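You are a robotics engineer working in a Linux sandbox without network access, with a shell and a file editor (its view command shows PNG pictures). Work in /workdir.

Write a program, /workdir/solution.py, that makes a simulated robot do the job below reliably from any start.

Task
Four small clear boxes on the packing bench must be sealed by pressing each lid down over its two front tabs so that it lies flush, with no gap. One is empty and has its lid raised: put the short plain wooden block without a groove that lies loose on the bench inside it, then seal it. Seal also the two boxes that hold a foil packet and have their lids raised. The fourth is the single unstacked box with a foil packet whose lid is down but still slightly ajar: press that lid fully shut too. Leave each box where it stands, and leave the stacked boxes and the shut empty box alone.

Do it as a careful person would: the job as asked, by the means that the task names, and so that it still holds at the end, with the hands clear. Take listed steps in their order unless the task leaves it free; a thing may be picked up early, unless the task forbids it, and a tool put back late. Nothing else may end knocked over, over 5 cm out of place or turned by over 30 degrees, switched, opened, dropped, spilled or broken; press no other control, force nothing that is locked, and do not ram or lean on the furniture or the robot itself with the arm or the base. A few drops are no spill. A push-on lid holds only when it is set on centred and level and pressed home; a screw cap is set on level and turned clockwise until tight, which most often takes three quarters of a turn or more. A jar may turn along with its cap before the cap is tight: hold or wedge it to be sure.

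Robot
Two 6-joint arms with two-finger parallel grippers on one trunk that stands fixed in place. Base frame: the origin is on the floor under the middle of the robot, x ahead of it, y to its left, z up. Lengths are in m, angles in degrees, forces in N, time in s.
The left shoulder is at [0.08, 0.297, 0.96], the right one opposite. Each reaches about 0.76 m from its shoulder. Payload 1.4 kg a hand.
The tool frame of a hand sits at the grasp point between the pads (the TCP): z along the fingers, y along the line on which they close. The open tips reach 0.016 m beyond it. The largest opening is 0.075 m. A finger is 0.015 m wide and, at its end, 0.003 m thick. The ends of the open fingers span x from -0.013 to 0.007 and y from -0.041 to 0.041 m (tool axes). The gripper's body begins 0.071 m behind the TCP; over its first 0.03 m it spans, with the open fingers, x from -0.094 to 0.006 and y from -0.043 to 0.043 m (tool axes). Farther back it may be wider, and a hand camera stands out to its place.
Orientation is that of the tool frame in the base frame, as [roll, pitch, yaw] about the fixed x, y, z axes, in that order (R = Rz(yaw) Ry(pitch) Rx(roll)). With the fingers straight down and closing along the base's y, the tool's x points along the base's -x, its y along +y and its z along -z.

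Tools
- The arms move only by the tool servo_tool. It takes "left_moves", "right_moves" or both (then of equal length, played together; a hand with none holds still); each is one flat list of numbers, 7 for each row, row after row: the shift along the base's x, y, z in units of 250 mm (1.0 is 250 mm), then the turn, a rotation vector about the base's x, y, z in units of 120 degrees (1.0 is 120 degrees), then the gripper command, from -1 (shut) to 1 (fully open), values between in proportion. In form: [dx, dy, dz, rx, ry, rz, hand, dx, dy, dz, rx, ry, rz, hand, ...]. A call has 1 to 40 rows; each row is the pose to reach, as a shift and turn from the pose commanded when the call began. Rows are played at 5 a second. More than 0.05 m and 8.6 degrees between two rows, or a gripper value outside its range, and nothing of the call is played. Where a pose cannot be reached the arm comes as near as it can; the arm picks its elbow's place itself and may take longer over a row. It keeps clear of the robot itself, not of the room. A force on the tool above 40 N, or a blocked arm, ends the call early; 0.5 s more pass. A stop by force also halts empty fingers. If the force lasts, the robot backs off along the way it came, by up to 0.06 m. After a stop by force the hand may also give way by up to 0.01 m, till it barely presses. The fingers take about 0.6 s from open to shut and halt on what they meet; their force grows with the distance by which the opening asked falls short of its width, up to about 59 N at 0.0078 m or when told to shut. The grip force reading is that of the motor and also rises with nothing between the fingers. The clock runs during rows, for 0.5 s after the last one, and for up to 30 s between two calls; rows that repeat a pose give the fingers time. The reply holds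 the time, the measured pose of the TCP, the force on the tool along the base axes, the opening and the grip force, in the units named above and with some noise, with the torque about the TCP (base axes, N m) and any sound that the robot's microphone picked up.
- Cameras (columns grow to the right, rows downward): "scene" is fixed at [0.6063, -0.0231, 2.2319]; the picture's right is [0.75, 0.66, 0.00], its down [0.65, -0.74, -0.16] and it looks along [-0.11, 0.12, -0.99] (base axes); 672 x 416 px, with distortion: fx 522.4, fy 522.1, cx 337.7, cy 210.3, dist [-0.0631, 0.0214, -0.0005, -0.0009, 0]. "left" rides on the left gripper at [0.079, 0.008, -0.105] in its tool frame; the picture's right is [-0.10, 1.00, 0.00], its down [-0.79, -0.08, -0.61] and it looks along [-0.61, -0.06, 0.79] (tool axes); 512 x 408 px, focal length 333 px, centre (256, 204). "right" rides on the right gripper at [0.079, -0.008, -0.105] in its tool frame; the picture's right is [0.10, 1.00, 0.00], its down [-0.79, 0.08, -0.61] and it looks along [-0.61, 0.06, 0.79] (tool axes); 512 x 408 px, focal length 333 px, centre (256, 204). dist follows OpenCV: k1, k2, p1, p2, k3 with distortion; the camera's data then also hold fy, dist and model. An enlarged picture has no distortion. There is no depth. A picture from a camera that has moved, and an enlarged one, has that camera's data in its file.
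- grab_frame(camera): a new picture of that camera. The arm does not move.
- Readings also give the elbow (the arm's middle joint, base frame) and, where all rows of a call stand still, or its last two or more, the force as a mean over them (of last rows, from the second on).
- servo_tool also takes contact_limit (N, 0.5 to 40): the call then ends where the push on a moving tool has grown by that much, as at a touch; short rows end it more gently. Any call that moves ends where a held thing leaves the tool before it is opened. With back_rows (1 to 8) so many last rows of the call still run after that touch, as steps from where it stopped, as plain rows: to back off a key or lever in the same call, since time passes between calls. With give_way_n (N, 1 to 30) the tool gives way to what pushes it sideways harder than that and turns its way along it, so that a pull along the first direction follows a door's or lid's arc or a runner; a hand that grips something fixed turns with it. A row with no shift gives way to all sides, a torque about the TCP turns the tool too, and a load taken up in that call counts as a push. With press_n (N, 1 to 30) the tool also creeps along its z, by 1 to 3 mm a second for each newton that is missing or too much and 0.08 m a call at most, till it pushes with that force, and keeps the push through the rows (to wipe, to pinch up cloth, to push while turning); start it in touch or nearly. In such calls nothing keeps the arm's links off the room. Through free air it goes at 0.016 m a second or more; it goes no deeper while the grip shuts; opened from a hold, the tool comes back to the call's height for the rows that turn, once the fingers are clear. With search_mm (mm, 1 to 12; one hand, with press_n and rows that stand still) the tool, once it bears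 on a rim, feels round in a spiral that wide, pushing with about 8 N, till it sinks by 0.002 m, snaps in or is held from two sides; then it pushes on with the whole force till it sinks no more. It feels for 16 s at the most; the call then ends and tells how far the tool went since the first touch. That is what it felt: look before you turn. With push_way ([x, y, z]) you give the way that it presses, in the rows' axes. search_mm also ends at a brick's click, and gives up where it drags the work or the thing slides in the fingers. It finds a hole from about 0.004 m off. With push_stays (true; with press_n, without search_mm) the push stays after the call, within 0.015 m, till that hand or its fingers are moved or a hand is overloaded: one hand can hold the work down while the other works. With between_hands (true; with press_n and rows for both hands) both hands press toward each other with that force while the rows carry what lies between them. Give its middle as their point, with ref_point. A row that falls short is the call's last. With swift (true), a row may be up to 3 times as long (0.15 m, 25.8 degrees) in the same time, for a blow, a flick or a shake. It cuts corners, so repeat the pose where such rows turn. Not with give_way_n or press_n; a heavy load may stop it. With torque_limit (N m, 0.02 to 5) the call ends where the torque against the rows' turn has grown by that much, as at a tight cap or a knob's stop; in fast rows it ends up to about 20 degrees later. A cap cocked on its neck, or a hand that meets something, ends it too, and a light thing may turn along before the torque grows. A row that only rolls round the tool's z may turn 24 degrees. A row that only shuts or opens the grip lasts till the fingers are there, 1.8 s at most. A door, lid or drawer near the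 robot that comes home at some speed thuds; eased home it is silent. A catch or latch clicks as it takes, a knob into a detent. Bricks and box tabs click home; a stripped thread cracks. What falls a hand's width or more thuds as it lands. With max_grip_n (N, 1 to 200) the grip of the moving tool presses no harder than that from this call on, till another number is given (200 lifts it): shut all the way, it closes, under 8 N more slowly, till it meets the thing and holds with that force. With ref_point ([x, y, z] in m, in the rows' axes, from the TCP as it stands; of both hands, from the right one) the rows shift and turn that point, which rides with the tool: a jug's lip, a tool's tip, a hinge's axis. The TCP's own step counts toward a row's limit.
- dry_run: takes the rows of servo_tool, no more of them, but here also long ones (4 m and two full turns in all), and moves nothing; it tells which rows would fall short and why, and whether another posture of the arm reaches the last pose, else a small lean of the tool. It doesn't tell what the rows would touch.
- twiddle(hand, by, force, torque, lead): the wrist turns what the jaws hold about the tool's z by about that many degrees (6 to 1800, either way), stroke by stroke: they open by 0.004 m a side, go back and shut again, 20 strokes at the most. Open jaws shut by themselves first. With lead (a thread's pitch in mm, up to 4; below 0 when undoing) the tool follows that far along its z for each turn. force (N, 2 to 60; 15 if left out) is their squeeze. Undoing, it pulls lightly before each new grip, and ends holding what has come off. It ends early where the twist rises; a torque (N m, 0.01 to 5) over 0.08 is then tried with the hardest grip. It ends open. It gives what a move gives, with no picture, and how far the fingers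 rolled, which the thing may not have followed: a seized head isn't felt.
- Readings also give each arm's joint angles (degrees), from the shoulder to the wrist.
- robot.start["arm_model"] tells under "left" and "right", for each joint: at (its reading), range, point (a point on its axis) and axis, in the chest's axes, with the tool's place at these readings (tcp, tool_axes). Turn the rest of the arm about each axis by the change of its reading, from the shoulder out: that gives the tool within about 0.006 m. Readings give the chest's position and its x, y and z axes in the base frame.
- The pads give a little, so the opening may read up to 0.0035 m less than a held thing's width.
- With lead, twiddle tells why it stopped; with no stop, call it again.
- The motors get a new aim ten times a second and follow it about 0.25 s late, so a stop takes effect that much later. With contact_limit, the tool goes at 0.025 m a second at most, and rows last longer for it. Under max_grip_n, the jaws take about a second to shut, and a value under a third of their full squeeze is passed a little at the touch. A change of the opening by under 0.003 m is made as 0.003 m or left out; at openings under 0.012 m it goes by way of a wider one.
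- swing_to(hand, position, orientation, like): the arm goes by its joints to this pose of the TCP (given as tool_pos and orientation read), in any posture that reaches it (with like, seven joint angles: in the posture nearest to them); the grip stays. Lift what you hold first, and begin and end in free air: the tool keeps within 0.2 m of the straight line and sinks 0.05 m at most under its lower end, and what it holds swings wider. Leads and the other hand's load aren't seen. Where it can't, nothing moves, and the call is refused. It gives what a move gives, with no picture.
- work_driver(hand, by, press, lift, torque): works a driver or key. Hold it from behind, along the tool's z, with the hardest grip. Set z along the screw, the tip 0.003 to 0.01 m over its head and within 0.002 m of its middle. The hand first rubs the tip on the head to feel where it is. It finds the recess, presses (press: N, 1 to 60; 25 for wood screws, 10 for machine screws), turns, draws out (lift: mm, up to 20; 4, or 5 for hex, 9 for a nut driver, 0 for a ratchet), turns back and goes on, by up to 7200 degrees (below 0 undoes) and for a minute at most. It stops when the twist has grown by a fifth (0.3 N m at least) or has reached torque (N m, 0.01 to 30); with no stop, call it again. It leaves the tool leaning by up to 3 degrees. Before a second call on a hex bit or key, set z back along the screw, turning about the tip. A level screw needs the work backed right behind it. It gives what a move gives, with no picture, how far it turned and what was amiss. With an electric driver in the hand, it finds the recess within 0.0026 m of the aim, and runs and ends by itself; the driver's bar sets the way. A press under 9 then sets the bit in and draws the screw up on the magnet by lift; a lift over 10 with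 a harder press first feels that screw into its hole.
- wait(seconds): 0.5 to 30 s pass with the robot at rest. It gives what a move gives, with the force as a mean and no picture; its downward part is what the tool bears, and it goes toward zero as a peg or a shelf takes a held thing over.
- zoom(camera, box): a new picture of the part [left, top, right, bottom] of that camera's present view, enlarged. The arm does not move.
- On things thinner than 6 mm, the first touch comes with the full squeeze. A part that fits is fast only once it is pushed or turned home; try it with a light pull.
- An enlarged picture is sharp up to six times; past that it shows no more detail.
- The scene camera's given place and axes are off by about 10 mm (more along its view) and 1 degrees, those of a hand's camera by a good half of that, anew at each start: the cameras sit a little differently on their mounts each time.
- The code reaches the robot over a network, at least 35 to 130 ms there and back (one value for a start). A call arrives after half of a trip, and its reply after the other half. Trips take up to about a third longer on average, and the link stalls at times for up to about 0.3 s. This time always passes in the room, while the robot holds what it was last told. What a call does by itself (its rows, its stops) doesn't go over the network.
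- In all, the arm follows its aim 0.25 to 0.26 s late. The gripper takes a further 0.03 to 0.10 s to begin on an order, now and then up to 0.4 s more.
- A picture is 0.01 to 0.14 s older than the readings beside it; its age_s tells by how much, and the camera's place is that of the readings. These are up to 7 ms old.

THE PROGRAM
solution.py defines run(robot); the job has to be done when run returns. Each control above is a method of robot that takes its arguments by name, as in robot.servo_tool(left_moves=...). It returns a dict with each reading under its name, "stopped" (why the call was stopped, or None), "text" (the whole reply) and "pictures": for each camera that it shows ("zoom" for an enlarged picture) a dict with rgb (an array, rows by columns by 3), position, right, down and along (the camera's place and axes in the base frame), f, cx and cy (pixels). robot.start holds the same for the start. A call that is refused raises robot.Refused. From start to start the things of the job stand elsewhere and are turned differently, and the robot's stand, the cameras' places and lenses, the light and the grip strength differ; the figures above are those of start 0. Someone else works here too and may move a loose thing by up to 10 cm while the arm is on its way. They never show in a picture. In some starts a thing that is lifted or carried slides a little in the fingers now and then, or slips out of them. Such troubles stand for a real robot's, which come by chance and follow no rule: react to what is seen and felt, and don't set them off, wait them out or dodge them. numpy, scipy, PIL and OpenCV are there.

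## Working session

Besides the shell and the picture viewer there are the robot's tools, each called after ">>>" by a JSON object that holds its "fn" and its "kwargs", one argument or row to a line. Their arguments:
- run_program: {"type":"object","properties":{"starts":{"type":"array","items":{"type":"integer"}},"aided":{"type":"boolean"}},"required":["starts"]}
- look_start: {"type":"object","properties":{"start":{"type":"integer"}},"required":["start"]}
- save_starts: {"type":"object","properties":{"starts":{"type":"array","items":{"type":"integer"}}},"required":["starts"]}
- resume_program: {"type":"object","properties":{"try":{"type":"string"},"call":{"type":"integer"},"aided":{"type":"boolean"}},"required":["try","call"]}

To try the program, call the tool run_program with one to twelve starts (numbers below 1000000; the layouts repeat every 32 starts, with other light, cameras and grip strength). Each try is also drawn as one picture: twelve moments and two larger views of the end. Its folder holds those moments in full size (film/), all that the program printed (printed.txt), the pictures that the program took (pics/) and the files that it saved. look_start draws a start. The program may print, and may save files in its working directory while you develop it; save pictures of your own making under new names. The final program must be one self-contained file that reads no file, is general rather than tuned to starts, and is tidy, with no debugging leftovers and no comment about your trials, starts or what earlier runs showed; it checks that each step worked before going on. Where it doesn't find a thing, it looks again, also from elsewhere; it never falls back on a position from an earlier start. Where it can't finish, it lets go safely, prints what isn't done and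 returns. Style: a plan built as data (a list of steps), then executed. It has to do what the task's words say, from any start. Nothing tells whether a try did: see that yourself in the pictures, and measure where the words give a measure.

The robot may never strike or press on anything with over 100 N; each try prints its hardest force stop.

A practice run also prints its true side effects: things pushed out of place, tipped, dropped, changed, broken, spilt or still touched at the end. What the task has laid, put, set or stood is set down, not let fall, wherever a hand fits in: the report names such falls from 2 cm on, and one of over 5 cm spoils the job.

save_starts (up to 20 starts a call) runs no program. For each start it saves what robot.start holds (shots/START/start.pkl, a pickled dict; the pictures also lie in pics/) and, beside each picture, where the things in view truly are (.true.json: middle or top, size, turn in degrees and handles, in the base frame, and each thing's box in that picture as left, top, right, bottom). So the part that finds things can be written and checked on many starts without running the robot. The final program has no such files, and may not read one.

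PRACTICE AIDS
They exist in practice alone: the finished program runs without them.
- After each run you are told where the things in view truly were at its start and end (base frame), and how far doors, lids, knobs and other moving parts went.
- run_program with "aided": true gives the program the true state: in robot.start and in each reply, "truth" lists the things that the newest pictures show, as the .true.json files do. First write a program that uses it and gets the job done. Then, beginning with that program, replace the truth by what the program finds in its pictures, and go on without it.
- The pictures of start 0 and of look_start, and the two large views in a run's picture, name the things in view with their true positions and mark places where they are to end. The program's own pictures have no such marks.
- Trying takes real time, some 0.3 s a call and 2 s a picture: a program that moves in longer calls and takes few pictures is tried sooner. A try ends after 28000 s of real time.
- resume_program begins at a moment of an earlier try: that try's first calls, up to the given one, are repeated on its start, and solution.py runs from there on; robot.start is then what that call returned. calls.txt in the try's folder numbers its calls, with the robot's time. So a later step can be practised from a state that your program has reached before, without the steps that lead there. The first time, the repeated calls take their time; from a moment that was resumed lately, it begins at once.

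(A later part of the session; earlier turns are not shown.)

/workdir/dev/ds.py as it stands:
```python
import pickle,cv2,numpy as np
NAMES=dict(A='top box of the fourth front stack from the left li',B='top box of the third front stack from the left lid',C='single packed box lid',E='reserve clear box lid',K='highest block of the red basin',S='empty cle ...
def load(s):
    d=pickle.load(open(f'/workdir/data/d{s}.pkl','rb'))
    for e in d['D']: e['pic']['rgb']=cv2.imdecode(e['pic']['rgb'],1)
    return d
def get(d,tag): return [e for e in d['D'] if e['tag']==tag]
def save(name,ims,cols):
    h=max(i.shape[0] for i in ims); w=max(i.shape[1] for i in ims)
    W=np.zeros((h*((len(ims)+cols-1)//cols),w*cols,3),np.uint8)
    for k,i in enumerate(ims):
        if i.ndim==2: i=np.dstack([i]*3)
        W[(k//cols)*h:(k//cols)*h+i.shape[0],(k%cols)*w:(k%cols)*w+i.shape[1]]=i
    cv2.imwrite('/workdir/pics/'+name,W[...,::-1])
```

>>> {"fn": "run_program", "kwargs": {
  "starts": [128029,500064,500007,500011,500035,500034]
}}

```text
start 128029: the program ran to its end; ended at 213 s after 116 calls; force stops 0; side effects: none; picture: runs/030_start128029/film.png
truly, at the start (base frame, m): highest block of the red basin middle [0.219, -0.148, 0.771], turned -95.0 degrees; reserve clear box top [0.316, -0.175, 0.763], turned -97.0 degrees; reserve clear box lid middle [0.37, -0.182, 0.841], turned to 85.0 degrees (shut 0.0, open 175.0); top box of the fourth front stack from the left li middle [0.407, 0.257, 0.841], turned to 80.0 degrees (shut 0.0, open 175.0); top box of the third front stack from the left lid middle [0.361, 0.041, 0.841], turned to 80.0 degrees (shut 0.0, open 175.0); single packed box lid middle [0.755, 0.031, 0.801], turned to 3.8 degrees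 (shut 0.0, open 175.0); reserve clear box middle [0.314, -0.175, 0.773], turned -97.0 degrees; boxed foil packet middle [0.31, 0.047, 0.775], turned -97.0 degrees; top box of the third front stack from the left middle [0.311, 0.047, 0.773], turned -97.0 degrees; boxed foil packet middle [0.362, 0.262, 0.775], turned -97.0 degrees; square foil scrap middle [0.418, -0.159, 0.763], its own corners [[0.433, -0.143, 0.76], [0.399, -0.148, 0.76], [0.403, -0.176, 0.764], [0.437, -0.171, 0.765]], 100% lying open; top box of the fourth front stack from the left middle [0.356, 0.263, 0.773], turned -97.0 degrees; loose foil packet middle [0.452, -0.098, 0.771], turned -8.0 degrees; grooved block middle [0.534, -0.243, 0.869], turned -9.0 degrees; grooved block middle [0.547, -0.26, 0.895], turned -30.0 degrees; half-round grooved block middle [0.466, -0.361, 0.9], turned -108.0 degrees
truly, at the end (base frame, m): highest block of the red basin middle [0.319, -0.178, 0.775], turned -99.0 degrees; reserve clear box top [0.316, -0.176, 0.763], turned -97.0 degrees; reserve clear box lid middle [0.315, -0.176, 0.794], turned to -0.0 degrees (shut 0.0, open 175.0); top box of the fourth front stack from the left li middle [0.357, 0.263, 0.794], turned to -0.0 degrees (shut 0.0, open 175.0); top box of the third front stack from the left lid middle [0.311, 0.047, 0.794], turned to -0.0 degrees (shut 0.0, open 175.0); single packed box lid middle [0.762, 0.031, 0.797], turned to -0.0 degrees (shut 0.0, open 175.0); grooved block middle [0.466, -0.468, 0.885], turned -117.0 degrees; grooved block middle [0.469, -0.555, 0.847], turned 145.0 degrees; half-round grooved block middle [0.488, -0.49, 0.887], turned -104.0 degrees
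truly, parts that move: reserve clear box lid turns from 0 (shut) to 175 (open) degrees: 85 at the start, -0 to 85 on the way, -0 at the end; top box of the fourth front stack from the left li turns from 0 (shut) to 175 (open) degrees: 80 at the start, -0 to 80 on the way, -0 at the end; top box of the third front stack from the left lid turns from 0 (shut) to 175 (open) degrees: 80 at the start, -0 to 80 on the way, -0 at the end; single packed box lid turns from 0 (shut) to 175 (open) degrees: 3.8 at the start, -0 to 3.8 on the way, -0 at the end; empty clear box lid turns from 0 (shut) to 175 (open) degrees: 0 at the start, 0 to 0 on the way, 0 at the end; stacked clear box lid turns from 0 (shut) to 175 (open) degrees: -0 at the start, -0 to -0 on the way, -0 at the end; stacked clear box lid turns from 0 (shut) to 175 (open) degrees: -0 at the start, -0 to -0 on the way, -0 at the end; stacked clear box lid turns from 0 (shut) to 175 (open) degrees: -0 at the start, -0 to -0 on the way, -0 at the end
done: look over the bench
done: put the block into the empty box
done: lower the lid of the empty box
done: press home the lid of the empty box
done: lower the lid of the first open box
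done: press home the lid of the first open box
done: lower the lid of the second open box
done: press home the lid of the second open box
done: press home the lid of the ajar box
done: clear the hands

start 500064: the program ran to its end; ended at 295 s after 161 calls; force stops 0; side effects: none; picture: runs/030_start500064/film.png
truly, at the start (base frame, m): highest block of the red basin middle [0.498, -0.137, 0.771], turned -40.0 degrees; reserve clear box top [0.676, -0.028, 0.763], turned -41.0 degrees; reserve clear box lid middle [0.711, 0.013, 0.841], turned to 85.0 degrees (shut 0.0, open 175.0); top box of the fourth front stack from the left li middle [0.368, 0.288, 0.841], turned to 80.0 degrees (shut 0.0, open 175.0); top box of the third front stack from the left lid middle [0.521, 0.13, 0.841], turned to 80.0 degrees (shut 0.0, open 175.0); single packed box lid middle [0.749, 0.452, 0.801], turned to 3.8 degrees (shut 0.0, open 175.0); boxed foil packet middle [0.338, 0.253, 0.775], turned -41.0 degrees; top box of the fourth front stack from the left middle [0.334, 0.249, 0.773], turned -41.0 degrees; long foil scrap middle [0.324, 0.368, 0.761], its own corners [[0.295, 0.376, 0.76], [0.34, 0.343, 0.76], [0.353, 0.361, 0.76], [0.309, 0.394, 0.76]], 100% lying open; empty clear box lid middle [0.405, 0.439, 0.794], turned to 0.0 degrees (shut 0.0, open 175.0); empty clear box middle [0.405, 0.439, 0.774], turned -132.0 degrees; used foil sheet middle [0.22, 0.481, 0.777], its own corners [[0.145, 0.472, 0.771], [0.248, 0.406, 0.763], [0.288, 0.485, 0.785], [0.198, 0.56, 0.79]], 100% lying open; used foil sheet middle [0.335, 0.548, 0.821], its own corners [[0.311, 0.505, 0.824], [0.371, 0.543, 0.828], [0.364, 0.599, 0.83], [0.291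, 0.546, 0.822]], 100% lying open; crumpled foil wad middle [0.315, 0.511, 0.774], turned 14.0 degrees; teal flowered mat middle [0.513, 0.355, 0.762], its own corners [[0.396, 0.335, 0.762], [0.496, 0.238, 0.762], [0.628, 0.375, 0.762], [0.528, 0.471, 0.762]], 100% lying open; used foil sheet middle [0.344, 0.538, 0.788], its own corners [[0.255, 0.477, 0.792], [0.413, 0.504, 0.77], [0.448, 0.601, 0.789], [0.264, 0.572, 0.801]], 100% lying open
truly, at the end (base frame, m): highest block of the red basin middle [0.692, -0.009, 0.775], turned 141.0 degrees; reserve clear box top [0.681, -0.026, 0.763], turned -40.0 degrees; reserve clear box lid middle [0.68, -0.027, 0.794], turned to -0.0 degrees (shut 0.0, open 175.0); top box of the fourth front stack from the left li middle [0.335, 0.25, 0.794], turned to -0.0 degrees (shut 0.0, open 175.0); top box of the third front stack from the left lid middle [0.489, 0.091, 0.794], turned to -0.0 degrees (shut 0.0, open 175.0); single packed box lid middle [0.749, 0.452, 0.801], turned to 3.8 degrees (shut 0.0, open 175.0); used foil sheet middle [0.125, 0.63, 0.799], its own corners [[0.119, 0.575, 0.799], [0.181, 0.631, 0.805], [0.141, 0.692, 0.788], [0.046, 0.616, 0.796]], 96% lying open; used foil sheet middle [0.229, 0.545, 0.799], its own corners [[0.162, 0.496, 0.771], [0.3, 0.481, 0.803], [0.337, 0.586, 0.807], [0.124, 0.621, 0.814]], 90% lying open; used foil sheet middle [0.138, 0.517, 0.761], its own corners [[0.163, 0.612, 0.776], [0.059, 0.461, 0.737], [0.113, 0.421, 0.747], [0.216, 0.572, 0.788]], 100% lying open; crumpled foil wad middle [0.091, 0.62, 0.772], turned -41.0 degrees; used foil sheet middle [0.254, 0.59, 0.813], its own corners [[0.16, 0.575, 0.805], [0.338, 0.552, 0.812], [0.358, 0.611, 0.816],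 [0.153, 0.637, 0.811]], 99% lying open; used foil sheet middle [0.093, 0.675, 0.786], its own corners [[0.095, 0.618, 0.81], [0.157, 0.676, 0.797], [0.105, 0.76, 0.784], [0.006, 0.666, 0.787]], 92% lying open; used foil sheet middle [0.22, 0.481, 0.777], its own corners [[0.145, 0.472, 0.771], [0.248, 0.406, 0.763], [0.288, 0.485, 0.785], [0.198, 0.56, 0.79]], 100% lying open; long dark foil sheet across the heap's middle middle [0.269, 0.634, 0.819], its own corners [[0.148, 0.633, 0.816], [0.358, 0.569, 0.812], [0.399, 0.641, 0.816], [0.163, 0.697, 0.832]], 92% lying open; used foil sheet middle [0.021, 0.698, 0.782], its own corners [[0.018, 0.756, 0.77], [-0.035, 0.684, 0.795], [0.022, 0.638, 0.781], [0.078, 0.711, 0.767]], 100% lying open; used foil sheet middle [-0.029, 0.703, 0.788], its own corners [[-0.119, 0.686, 0.816], [0.009, 0.641, 0.77], [0.054, 0.722, 0.766], [-0.068, 0.763, 0.775]], 89% lying open
truly, parts that move: reserve clear box lid turns from 0 (shut) to 175 (open) degrees: 85 at the start, -0 to 85.1 on the way, -0 at the end; top box of the fourth front stack from the left li turns from 0 (shut) to 175 (open) degrees: 80 at the start, -0 to 80 on the way, -0 at the end; top box of the third front stack from the left lid turns from 0 (shut) to 175 (open) degrees: 80 at the start, -0 to 80 on the way, -0 at the end; single packed box lid turns from 0 (shut) to 175 (open) degrees: 3.8 at the start, 3.8 to 3.8 on the way, 3.8 at the end; empty clear box lid turns from 0 (shut) to 175 (open) degrees: 0 at the start, 0 to 0 on the way, 0 at the end; top box of the second front stack from the left li turns from 0 (shut) to 175 (open) degrees: -0 at the start, -0 to -0 on the way, -0 at the end
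done: look over the bench
done: put the block into the empty box
done: lower the lid of the empty box
done: press home the lid of the empty box
done: lower the lid of the first open box
done: press home the lid of the first open box
done: lower the lid of the second open box
done: press home the lid of the second open box
could not press home the lid of the ajar box: it was not found
could not press home the lid of the ajar box: it was not found
could not press home the lid of the ajar box: it was not found
could not press home the lid of the ajar box: it was not found
could not press home the lid of the ajar box: it was not found
done: clear the hands
NOT DONE: press home the lid of the ajar box

start 500007: the program ran to its end; ended at 206 s after 115 calls; force stops 0; side effects: none; picture: runs/030_start500007/film.png
truly, at the start (base frame, m): highest block of the red basin middle [0.22, -0.099, 0.771], turned -118.0 degrees; reserve clear box top [0.375, -0.25, 0.763], turned -89.0 degrees; reserve clear box lid middle [0.429, -0.249, 0.841], turned to 85.0 degrees (shut 0.0, open 175.0); top box of the fourth front stack from the left li middle [0.407, 0.191, 0.841], turned to 80.0 degrees (shut 0.0, open 175.0); top box of the third front stack from the left lid middle [0.39, -0.029, 0.841], turned to 80.0 degrees (shut 0.0, open 175.0); single packed box lid middle [0.782, 0.015, 0.801], turned to 3.8 degrees (shut 0.0, open 175.0); boxed foil packet middle [0.339, -0.03, 0.775], turned -89.0 degrees; reserve clear box middle [0.373, -0.25, 0.773], turned -89.0 degrees; top box of the third front stack from the left middle [0.339, -0.03, 0.773], turned -89.0 degrees; boxed foil packet middle [0.361, 0.19, 0.775], turned -89.0 degrees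; top box of the fourth front stack from the left middle [0.355, 0.19, 0.773], turned -89.0 degrees; square foil scrap middle [0.474, -0.22, 0.763], its own corners [[0.486, -0.202, 0.76], [0.453, -0.212, 0.76], [0.461, -0.239, 0.764], [0.494, -0.229, 0.765]], 100% lying open; loose foil packet middle [0.5, -0.155, 0.771], turned 0.0 degrees; half-round grooved block middle [0.588, -0.317, 0.9], turned 158.0 degrees; grooved block middle [0.601, -0.288, 0.869], turned -1.0 degrees; long foil scrap middle [0.438, 0.276, 0.761], its own corners [[0.424, 0.303, 0.76], [0.429, 0.248, 0.76], [0.452, 0.25, 0.76], [0.447, 0.305, 0.76]], 100% lying open
truly, at the end (base frame, m): highest block of the red basin middle [0.376, -0.252, 0.775], turned -87.0 degrees; reserve clear box top [0.375, -0.25, 0.763], turned -89.0 degrees; reserve clear box lid middle [0.374, -0.25, 0.794], turned to -0.0 degrees (shut 0.0, open 175.0); top box of the fourth front stack from the left li middle [0.356, 0.19, 0.794], turned to -0.0 degrees (shut 0.0, open 175.0); top box of the third front stack from the left lid middle [0.34, -0.03, 0.794], turned to -0.0 degrees (shut 0.0, open 175.0); single packed box lid middle [0.787, 0.014, 0.797], turned to -0.0 degrees (shut 0.0, open 175.0)
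truly, parts that move: reserve clear box lid turns from 0 (shut) to 175 (open) degrees: 85 at the start, -0 to 85 on the way, -0 at the end; top box of the fourth front stack from the left li turns from 0 (shut) to 175 (open) degrees: 80 at the start, -0 to 80 on the way, -0 at the end; top box of the third front stack from the left lid turns from 0 (shut) to 175 (open) degrees: 80 at the start, -0 to 80 on the way, -0 at the end; single packed box lid turns from 0 (shut) to 175 (open) degrees: 3.8 at the start, -0 to 3.8 on the way, -0 at the end; empty clear box lid turns from 0 (shut) to 175 (open) degrees: 0 at the start, 0 to 0 on the way, 0 at the end; stacked clear box lid turns from 0 (shut) to 175 (open) degrees: -0 at the start, -0 to -0 on the way, -0 at the end; stacked clear box lid turns from 0 (shut) to 175 (open) degrees: -0 at the start, -0 to -0 on the way, -0 at the end; stacked clear box lid turns from 0 (shut) to 175 (open) degrees: -0 at the start, -0 to -0 on the way, -0 at the end
done: look over the bench
done: put the block into the empty box
done: lower the lid of the empty box
done: press home the lid of the empty box
done: lower the lid of the first open box
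done: press home the lid of the first open box
done: lower the lid of the second open box
done: press home the lid of the second open box
done: press home the lid of the ajar box
done: clear the hands

start 500011: the program ran to its end; ended at 213 s after 129 calls; force stops 0; side effects: none; picture: runs/030_start500011/film.png
truly, at the start (base frame, m): highest block of the red basin middle [0.52, -0.271, 0.771], turned -46.0 degrees; reserve clear box top [0.617, -0.118, 0.763], turned -51.0 degrees; reserve clear box lid middle [0.659, -0.084, 0.841], turned to 85.0 degrees (shut 0.0, open 175.0); top box of the fourth front stack from the left li middle [0.37, 0.248, 0.841], turned to 80.0 degrees (shut 0.0, open 175.0); top box of the third front stack from the left lid middle [0.493, 0.065, 0.841], turned to 80.0 degrees (shut 0.0, open 175.0); single packed box lid middle [0.774, 0.341, 0.801], turned to 3.8 degrees (shut 0.0, open 175.0); boxed foil packet middle [0.334, 0.219, 0.775], turned -51.0 degrees; top box of the fourth front stack from the left middle [0.33, 0.216, 0.773], turned -51.0 degrees; long foil scrap middle [0.341, 0.335, 0.761], its own corners [[0.314, 0.347, 0.76], [0.352, 0.307, 0.76], [0.369, 0.323, 0.76], [0.331, 0.363, 0.76]], 100% lying open; empty clear box lid middle [0.434, 0.39, 0.794], turned to 0.0 degrees (shut 0.0, open 175.0); empty clear box middle [0.433, 0.39, 0.774], turned -142.0 degrees; teal flowered mat middle [0.525, 0.288, 0.762], its own corners [[0.406, 0.289, 0.762], [0.487, 0.177, 0.762], [0.642, 0.288, 0.762], [0.56, 0.4, 0.762]], 100% lying open; boxed foil packet middle [0.453, 0.032, 0.775], turned -51.0 degrees; used foil sheet middle [0.259, 0.465, 0.777], its own corners [[0.184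, 0.469, 0.771], [0.273, 0.386, 0.763], [0.326, 0.457, 0.785], [0.251, 0.546, 0.79]], 100% lying open; top box of the third front stack from the left middle [0.453, 0.033, 0.773], turned -51.0 degrees; crumpled foil wad middle [0.357, 0.477, 0.774], turned 4.0 degrees
truly, at the end (base frame, m): highest block of the red basin middle [0.617, -0.118, 0.775], turned -48.0 degrees; reserve clear box top [0.617, -0.118, 0.763], turned -51.0 degrees; reserve clear box lid middle [0.616, -0.119, 0.794], turned to -0.0 degrees (shut 0.0, open 175.0); top box of the fourth front stack from the left li middle [0.33, 0.217, 0.794], turned to -0.0 degrees (shut 0.0, open 175.0); top box of the third front stack from the left lid middle [0.454, 0.033, 0.794], turned to -0.0 degrees (shut 0.0, open 175.0); single packed box lid middle [0.782, 0.349, 0.797], turned to -0.0 degrees (shut 0.0, open 175.0); used foil sheet middle [0.192, 0.628, 0.799], its own corners [[0.176, 0.575, 0.799], [0.247, 0.619, 0.805], [0.219, 0.687, 0.788], [0.111, 0.628, 0.796]], 96% lying open; crumpled foil wad middle [0.156, 0.624, 0.772], turned -51.0 degrees; used foil sheet middle [0.184, 0.514, 0.761], its own corners [[0.226, 0.604, 0.776], [0.097, 0.474, 0.737], [0.142, 0.425, 0.747], [0.271, 0.555, 0.788]], 100% lying open; used foil sheet middle [0.169, 0.677, 0.786], its own corners [[0.161, 0.622, 0.81], [0.232, 0.668, 0.797], [0.195, 0.76, 0.784], [0.081, 0.685, 0.787]], 92% lying open; used foil sheet middle [0.102, 0.713, 0.782], its own corners [[0.109, 0.771, 0.77], [0.044, 0.71, 0.795], [0.092, 0.655, 0.781], [0.16, 0.716, 0.767]], 100% lying open; used foil sheet middle [0.28, 0.526, 0.799], its own corners [[0.204, 0.49, 0.771], [0.338, 0.45, 0.803], [0.393, 0.547, 0.807], [0.189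, 0.62, 0.814]], 90% lying open; used foil sheet middle [0.053, 0.728, 0.788], its own corners [[-0.038, 0.727, 0.816], [0.08, 0.659, 0.77], [0.138, 0.732, 0.766], [0.026, 0.793, 0.775]], 89% lying open; used foil sheet middle [0.312, 0.566, 0.813], its own corners [[0.217, 0.568, 0.805], [0.388, 0.514, 0.812], [0.418, 0.568, 0.816], [0.221, 0.63, 0.811]], 99% lying open; used foil sheet middle [0.259, 0.465, 0.777], its own corners [[0.184, 0.469, 0.771], [0.273, 0.386, 0.763], [0.326, 0.457, 0.785], [0.251, 0.546, 0.79]], 100% lying open; long dark foil sheet across the heap's middle middle [0.334, 0.607, 0.819], its own corners [[0.215, 0.626, 0.816], [0.41, 0.526, 0.812], [0.463, 0.59, 0.816], [0.241, 0.687, 0.832]], 92% lying open
truly, parts that move: reserve clear box lid turns from 0 (shut) to 175 (open) degrees: 85 at the start, -0 to 85 on the way, -0 at the end; top box of the fourth front stack from the left li turns from 0 (shut) to 175 (open) degrees: 80 at the start, -0 to 80 on the way, -0 at the end; top box of the third front stack from the left lid turns from 0 (shut) to 175 (open) degrees: 80 at the start, -0 to 80 on the way, -0 at the end; single packed box lid turns from 0 (shut) to 175 (open) degrees: 3.8 at the start, -0 to 3.8 on the way, -0 at the end; empty clear box lid turns from 0 (shut) to 175 (open) degrees: 0 at the start, 0 to 0 on the way, 0 at the end; stacked clear box lid turns from 0 (shut) to 175 (open) degrees: -0 at the start, -0 to -0 on the way, -0 at the end; stacked clear box lid turns from 0 (shut) to 175 (open) degrees: -0 at the start, -0 to -0 on the way, -0 at the end; stacked clear box lid turns from 0 (shut) to 175 (open) degrees: -0 at the start, -0 to -0 on the way, -0 at the end
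done: look over the bench
done: put the block into the empty box
done: lower the lid of the empty box
done: press home the lid of the empty box
done: lower the lid of the first open box
done: press home the lid of the first open box
done: lower the lid of the second open box
done: press home the lid of the second open box
done: press home the lid of the ajar box
done: clear the hands

start 500035: the program ran to its end; ended at 219 s after 116 calls; force stops 0; side effects: none; picture: runs/030_start500035/film.png
truly, at the start (base frame, m): highest block of the red basin middle [0.25, -0.011, 0.771], turned 52.0 degrees; reserve clear box top [0.408, -0.106, 0.763], turned -92.0 degrees; reserve clear box lid middle [0.462, -0.108, 0.841], turned to 85.0 degrees (shut 0.0, open 175.0); top box of the fourth front stack from the left li middle [0.458, 0.34, 0.841], turned to 80.0 degrees (shut 0.0, open 175.0); top box of the third front stack from the left lid middle [0.437, 0.12, 0.841], turned to 80.0 degrees (shut 0.0, open 175.0); single packed box lid middle [0.829, 0.156, 0.801], turned to 3.8 degrees (shut 0.0, open 175.0); boxed foil packet middle [0.412, 0.341, 0.775], turned -90.0 degrees; top box of the fourth front stack from the left middle [0.407, 0.341, 0.773], turned -90.0 degrees; reserve clear box middle [0.406, -0.106, 0.773], turned -92.0 degrees; boxed foil packet middle [0.385, 0.121, 0.775], turned -90.0 degrees; top box of the third front stack from the left middle [0.386, 0.121, 0.773], turned -90.0 degrees; long foil scrap middle [0.491, 0.425, 0.761], its own corners [[0.478, 0.452, 0.76], [0.481, 0.397, 0.76], [0.504, 0.399, 0.76], [0.5, 0.454, 0.76]], 100% lying open; square foil scrap middle [0.516, -0.072, 0.763],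 its own corners [[0.529, -0.054, 0.76], [0.496, -0.063, 0.76], [0.504, -0.09, 0.764], [0.536, -0.081, 0.765]], 100% lying open; loose foil packet middle [0.544, -0.007, 0.771], turned -1.0 degrees; empty clear box lid middle [0.597, 0.409, 0.794], turned to 0.0 degrees (shut 0.0, open 175.0); teal flowered mat middle [0.603, 0.273, 0.762], its own corners [[0.511, 0.349, 0.762], [0.503, 0.21, 0.762], [0.693, 0.198, 0.762], [0.701, 0.337, 0.762]], 100% lying open
truly, at the end (base frame, m): highest block of the red basin middle [0.413, -0.125, 0.775], turned 87.0 degrees; reserve clear box top [0.408, -0.106, 0.763], turned -92.0 degrees; reserve clear box lid middle [0.407, -0.106, 0.794], turned to -0.0 degrees (shut 0.0, open 175.0); top box of the fourth front stack from the left li middle [0.407, 0.341, 0.794], turned to -0.0 degrees (shut 0.0, open 175.0); top box of the third front stack from the left lid middle [0.387, 0.121, 0.794], turned to -0.0 degrees (shut 0.0, open 175.0); single packed box lid middle [0.833, 0.158, 0.797], turned to -0.0 degrees (shut 0.0, open 175.0)
truly, parts that move: reserve clear box lid turns from 0 (shut) to 175 (open) degrees: 85 at the start, -0 to 85 on the way, -0 at the end; top box of the fourth front stack from the left li turns from 0 (shut) to 175 (open) degrees: 80 at the start, -0 to 80 on the way, -0 at the end; top box of the third front stack from the left lid turns from 0 (shut) to 175 (open) degrees: 80 at the start, -0 to 80 on the way, -0 at the end; single packed box lid turns from 0 (shut) to 175 (open) degrees: 3.8 at the start, -0 to 3.8 on the way, -0 at the end; empty clear box lid turns from 0 (shut) to 175 (open) degrees: 0 at the start, 0 to 0 on the way, 0 at the end; stacked clear box lid turns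 from 0 (shut) to 175 (open) degrees: -0 at the start, -0 to -0 on the way, -0 at the end; stacked clear box lid turns from 0 (shut) to 175 (open) degrees: -0 at the start, -0 to -0 on the way, -0 at the end; stacked clear box lid turns from 0 (shut) to 175 (open) degrees: -0 at the start, -0 to -0 on the way, -0 at the end
done: look over the bench
done: put the block into the empty box
done: lower the lid of the empty box
done: press home the lid of the empty box
done: lower the lid of the first open box
done: press home the lid of the first open box
done: lower the lid of the second open box
done: press home the lid of the second open box
done: press home the lid of the ajar box
done: clear the hands

start 500034: the program ran to its end; ended at 238 s after 123 calls; force stops 0; side effects: none; picture: runs/030_start500034/film.png
truly, at the start (base frame, m): highest block of the red basin middle [0.569, -0.209, 0.771], turned 89.0 degrees; reserve clear box top [0.661, -0.09, 0.763], turned -49.0 degrees; reserve clear box lid middle [0.701, -0.055, 0.841], turned to 85.0 degrees (shut 0.0, open 175.0); top box of the fourth front stack from the left li middle [0.402, 0.268, 0.841], turned to 80.0 degrees (shut 0.0, open 175.0); top box of the third front stack from the left lid middle [0.531, 0.089, 0.841], turned to 80.0 degrees (shut 0.0, open 175.0); single packed box lid middle [0.803, 0.374, 0.801], turned to 3.8 degrees (shut 0.0, open 175.0); boxed foil packet middle [0.367, 0.238, 0.775], turned -49.0 degrees; top box of the fourth front stack from the left middle [0.363, 0.235, 0.773], turned -49.0 degrees; long foil scrap middle [0.371, 0.354, 0.761], its own corners [[0.344, 0.365, 0.76], [0.382, 0.326, 0.76], [0.399, 0.342, 0.76],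 [0.36, 0.381, 0.76]], 100% lying open; boxed foil packet middle [0.492, 0.055, 0.775], turned -49.0 degrees; top box of the third front stack from the left middle [0.492, 0.055, 0.773], turned -49.0 degrees; empty clear box lid middle [0.461, 0.411, 0.794], turned to 0.0 degrees (shut 0.0, open 175.0); empty clear box middle [0.461, 0.412, 0.774], turned -140.0 degrees; used foil sheet middle [0.284, 0.481, 0.777], its own corners [[0.209, 0.482, 0.771], [0.301, 0.402, 0.763], [0.352, 0.475, 0.785], [0.274, 0.562, 0.79]], 100% lying open; teal flowered mat middle [0.556, 0.313, 0.762], its own corners [[0.437, 0.31, 0.762], [0.522, 0.2, 0.762], [0.673, 0.316, 0.762], [0.588, 0.426, 0.762]], 100% lying open; used foil sheet middle [0.408, 0.53, 0.821], its own corners [[0.378, 0.491, 0.824], [0.442, 0.52, 0.828], [0.444, 0.577, 0.83], [0.364, 0.534, 0.822]], 100% lying open
truly, at the end (base frame, m): highest block of the red basin middle [0.66, -0.09, 0.775], turned 132.0 degrees; reserve clear box top [0.66, -0.09, 0.763], turned -49.0 degrees; reserve clear box lid middle [0.659, -0.091, 0.794], turned to -0.0 degrees (shut 0.0, open 175.0); top box of the fourth front stack from the left li middle [0.364, 0.235, 0.794], turned to -0.0 degrees (shut 0.0, open 175.0); top box of the third front stack from the left lid middle [0.493, 0.056, 0.794], turned to -0.0 degrees (shut 0.0, open 175.0); single packed box lid middle [0.817, 0.386, 0.797], turned to -0.0 degrees (shut 0.0, open 175.0); used foil sheet middle [0.212, 0.642, 0.799], its own corners [[0.199, 0.589, 0.799], [0.268, 0.635, 0.805], [0.237, 0.701, 0.788], [0.132, 0.64, 0.796]], 96% lying open; used foil sheet middle [0.187, 0.691, 0.786], its own corners [[0.181, 0.635, 0.81], [0.251, 0.683, 0.797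], [0.211, 0.773, 0.784], [0.1, 0.695, 0.787]], 92% lying open; used foil sheet middle [0.208, 0.528, 0.761], its own corners [[0.247, 0.618, 0.776], [0.122, 0.484, 0.737], [0.169, 0.437, 0.747], [0.294, 0.571, 0.788]], 100% lying open; used foil sheet middle [0.12, 0.724, 0.782], its own corners [[0.125, 0.782, 0.77], [0.062, 0.719, 0.795], [0.111, 0.665, 0.781], [0.177, 0.729, 0.767]], 100% lying open; used foil sheet middle [0.07, 0.737, 0.788], its own corners [[-0.02, 0.733, 0.816], [0.099, 0.669, 0.77], [0.155, 0.744, 0.766], [0.041, 0.802, 0.775]], 89% lying open; used foil sheet middle [0.303, 0.543, 0.799], its own corners [[0.229, 0.504, 0.771], [0.364, 0.469, 0.803], [0.416, 0.567, 0.807], [0.209, 0.633, 0.814]], 90% lying open; used foil sheet middle [0.334, 0.584, 0.813], its own corners [[0.239, 0.583, 0.805], [0.412, 0.534, 0.812], [0.44, 0.589, 0.816], [0.241, 0.644, 0.811]], 99% lying open; used foil sheet middle [0.284, 0.481, 0.777], its own corners [[0.209, 0.482, 0.771], [0.301, 0.402, 0.763], [0.352, 0.475, 0.785], [0.274, 0.562, 0.79]], 100% lying open; used foil sheet middle [0.159, 0.791, 0.789], its own corners [[0.079, 0.771, 0.788], [0.24, 0.783, 0.778], [0.239, 0.811, 0.787], [0.078, 0.8, 0.78]], 91% lying open; long dark foil sheet across the heap's middle middle [0.355, 0.625, 0.819], its own corners [[0.235, 0.641, 0.816], [0.433, 0.547, 0.812], [0.485, 0.613, 0.816], [0.259, 0.703, 0.832]], 92% lying open
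truly, parts that move: reserve clear box lid turns from 0 (shut) to 175 (open) degrees: 85 at the start, -0 to 85 on the way, -0 at the end; top box of the fourth front stack from the left li turns from 0 (shut) to 175 (open) degrees: 80 at the start, -0 to 80 on the way, -0 at the end; top box of the third front stack from the left lid turns from 0 (shut) to 175 (open) degrees: 80 at the start, -0 to 80 on the way, -0 at the end; single packed box lid turns from 0 (shut) to 175 (open) degrees: 3.8 at the start, -0 to 3.8 on the way, -0 at the end; empty clear box lid turns from 0 (shut) to 175 (open) degrees: 0 at the start, 0 to 0 on the way, 0 at the end; stacked clear box lid turns from 0 (shut) to 175 (open) degrees: -0 at the start, -0 to -0 on the way, -0 at the end; stacked clear box lid turns from 0 (shut) to 175 (open) degrees: -0 at the start, -0 to -0 on the way, -0 at the end; stacked clear box lid turns from 0 (shut) to 175 (open) degrees: -0 at the start, -0 to -0 on the way, -0 at the end
done: look over the bench
done: put the block into the empty box
done: lower the lid of the empty box
done: press home the lid of the empty box
done: lower the lid of the first open box
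done: press home the lid of the first open box
done: lower the lid of the second open box
done: press home the lid of the second open box
done: press home the lid of the ajar box
done: clear the hands
```

```bash
cd /workdir && ls && ls src dev && wc -l src/*.py && cat dev/lib.py && cat dev/mk_mos.py && cat dev/t_mos.py
```

```text
__pycache__
build.sh
data
dev
log.txt
pics
runs
shots
solution.py
src
start0
tab.py
tab2.py
dev:
cal.py
cal2.py
core0.py
ds.py
e1.py
e2.py
e3.py
e4.py
e5.py
e6.py
ed.py
faults.py
harness.py
kcal.py
kfit.py
lib.py
mk_mos.py
mont.py
sum.sh
t_a.py
t_acc.py
t_blk.py
t_blk2.py
t_blk3.py
t_body.py
t_close.py
t_close2.py
t_conf.py
t_d2.py
t_down.py
t_down2.py
t_drift.py
t_fb.py
t_fit.py
t_fit2.py
t_fk.py
t_held.py
t_ik.py
t_lid.py
t_light.py
t_m.py
t_mc.py
t_mos.py
t_plan.py
t_press.py
t_reach.py
t_ref.py
t_sh.py
t_sur.py
t_wood.py
t_wood2.py
tomo.py
vis0.py

src:
p0_head.py
p1_vision.py
p2_things.py
p3_arm.py
p4_plan.py
p5_job.py
   64 src/p0_head.py
  203 src/p1_vision.py
  293 src/p2_things.py
  315 src/p3_arm.py
  164 src/p4_plan.py
  358 src/p5_job.py
 1397 total
import glob,sys
sys.path.insert(0,'/workdir/dev')
for f in sorted(glob.glob('/workdir/src/p*.py')): exec(compile(open(f).read(),f,'exec'))
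from ds import *
np.set_printoptions(precision=3,suppress=True,linewidth=200)
def true_x(d,k):
    t=d['TT'][NAMES[k]]; back=np.cross(unit(t['axis']),UP)
    return np.r_[np.array(t['pivot'])-.052*back,0,0,np.arctan2(back[1],back[0]),np.radians(t['now'])]
def draw(v,x,im=None,sc=1,O=None,col=(255,0,0)):
    if im is None: im=cv2.resize(v.rgb,None,fx=sc,fy=sc,interpolation=cv2.INTER_CUBIC)
    O=O or FILLED_OUTLINE
    for p,l in zip((v.project(O.at(x[None])[0][0])+.5)*sc-.5,O.on_lid): cv2.circle(im,tuple(np.round(p).astype(int).tolist()),1 if sc>1 else 0,(0,160,255) if l else col,-1)
    return im
def top0(tiles,res=.0012):
    pos=np.array(tiles[0]['position']); x0,x1,y0,y1=.08,1.1,-.7,.8
    w,h=int((y1-y0)/res),int((x1-x0)/res)
    v=View(dict(rgb=np.zeros((h,w,3),np.uint8),position=pos,right=[0,-1,0],down=[-1,0,0],along=[0,0,-1],f=(pos[2]-.787)/res,cx=(y1-pos[1])/res,cy=(x1-pos[0])/res))
    for t in tiles: cv2.warpPerspective(t['rgb'],v.matrix()@np.linalg.inv(View(t).matrix()),(w,h),v.rgb,cv2.INTER_LINEAR,cv2.BORDER_TRANSPARENT)
    return v
def loadr(n):
    d=pickle.load(open(f'/workdir/data/r{n}.pkl','rb'))
    for e in d['D']: e['pic']['rgb']=cv2.imdecode(e['pic']['rgb'],1)
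    return d
import json
def loadpic(f):
    j=json.load(open(f[:-4]+'.json')); j['rgb']=cv2.imread(f)[...,::-1]
    j.setdefault('f',j.get('fx')); return j
def mosaics(run):
    out=[];cur=[]
    for f in sorted(glob.glob(f'/workdir/runs/{run}/pics/*_zoom.png')):
        n=int(f.split('/')[-1][:3]); p=loadpic(f)
        if p['position'][2]<1.6: continue
        if cur and n!=last+1: out.append(cur); cur=[]
        cur.append(View(p)); last=n
    return [downward_view(c) for c in out+[cur]]
exec(open('/workdir/dev/lib.py').read())
import os
os.makedirs('/workdir/data/mos',exist_ok=True)
for d in sorted(glob.glob('/workdir/runs/*_start*')):
    run=d.split('/')[-1]; s=int(run.split('start')[1].split('_')[0]); f=f'/workdir/data/mos/{s}.pkl'
    if os.path.exists(f) or run<'012': continue
    try: v=mosaics(run)[0]
    except Exception as e: print(run,e); continue
    pickle.dump(dict(rgb=v.rgb,position=v.position,right=v.axes[:,0],down=v.axes[:,1],along=v.axes[:,2],f=v.focal,cx=v.centre[0]+.5,cy=v.centre[1]+.5),open(f,'wb'))
print(len(os.listdir('/workdir/data/mos')))
exec(open('/workdir/dev/lib.py').read())
from tab2 import things
from multiprocessing import Pool
def one(f):
    s=int(f.split('/')[-1][:-4]); v=View(pickle.load(open(f,'rb'))); d=dict(TT=things(s%32)); T={k:true_x(d,k) for k in 'EABC'}; out=[]
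    for b in find_boxes(v):
        k=[k for k in T if np.linalg.norm((T[k][:3]-b.middle)[:2])<.07]; k=k[0] if k else 'S' if b.score>.6 and not b.foil and crowding(v,b)<.3 else '?'
        ins=v.sample(v.colour,b.points(grid(.03,.055,-.006))); dist=min(np.hypot(b.middle[0]-.06,b.middle[1]-y) for y in(-.3,.3))
        out.append((k,s,round(float(b.score),2),bool(b.raised),round(float(np.mean(ins[:,0]-ins[:,1]>.1)),2),round(float(ins[:,2].std()),2),round(float(crowding(v,b)),2),round(float(dist),2)))
    return out
if __name__=='__main__':
  F=sorted(glob.glob('/workdir/data/mos/*.pkl')); R=sum(Pool(2).map(one,F),[])
  for k in 'EABCS':
    r=[x for x in R if x[0]==k]; a=np.array([x[2:] for x in r],float); print(k,len(r),'min',a.min(0),'max',a.max(0),'worst',sorted((x[2],x[1]) for x in r)[:4])
  print(sorted([x[2:]+(x[1],) for x in R if x[0]=='?' and x[7]<.85 and (x[3] or x[6]<.3)])[::-1][:12])
```

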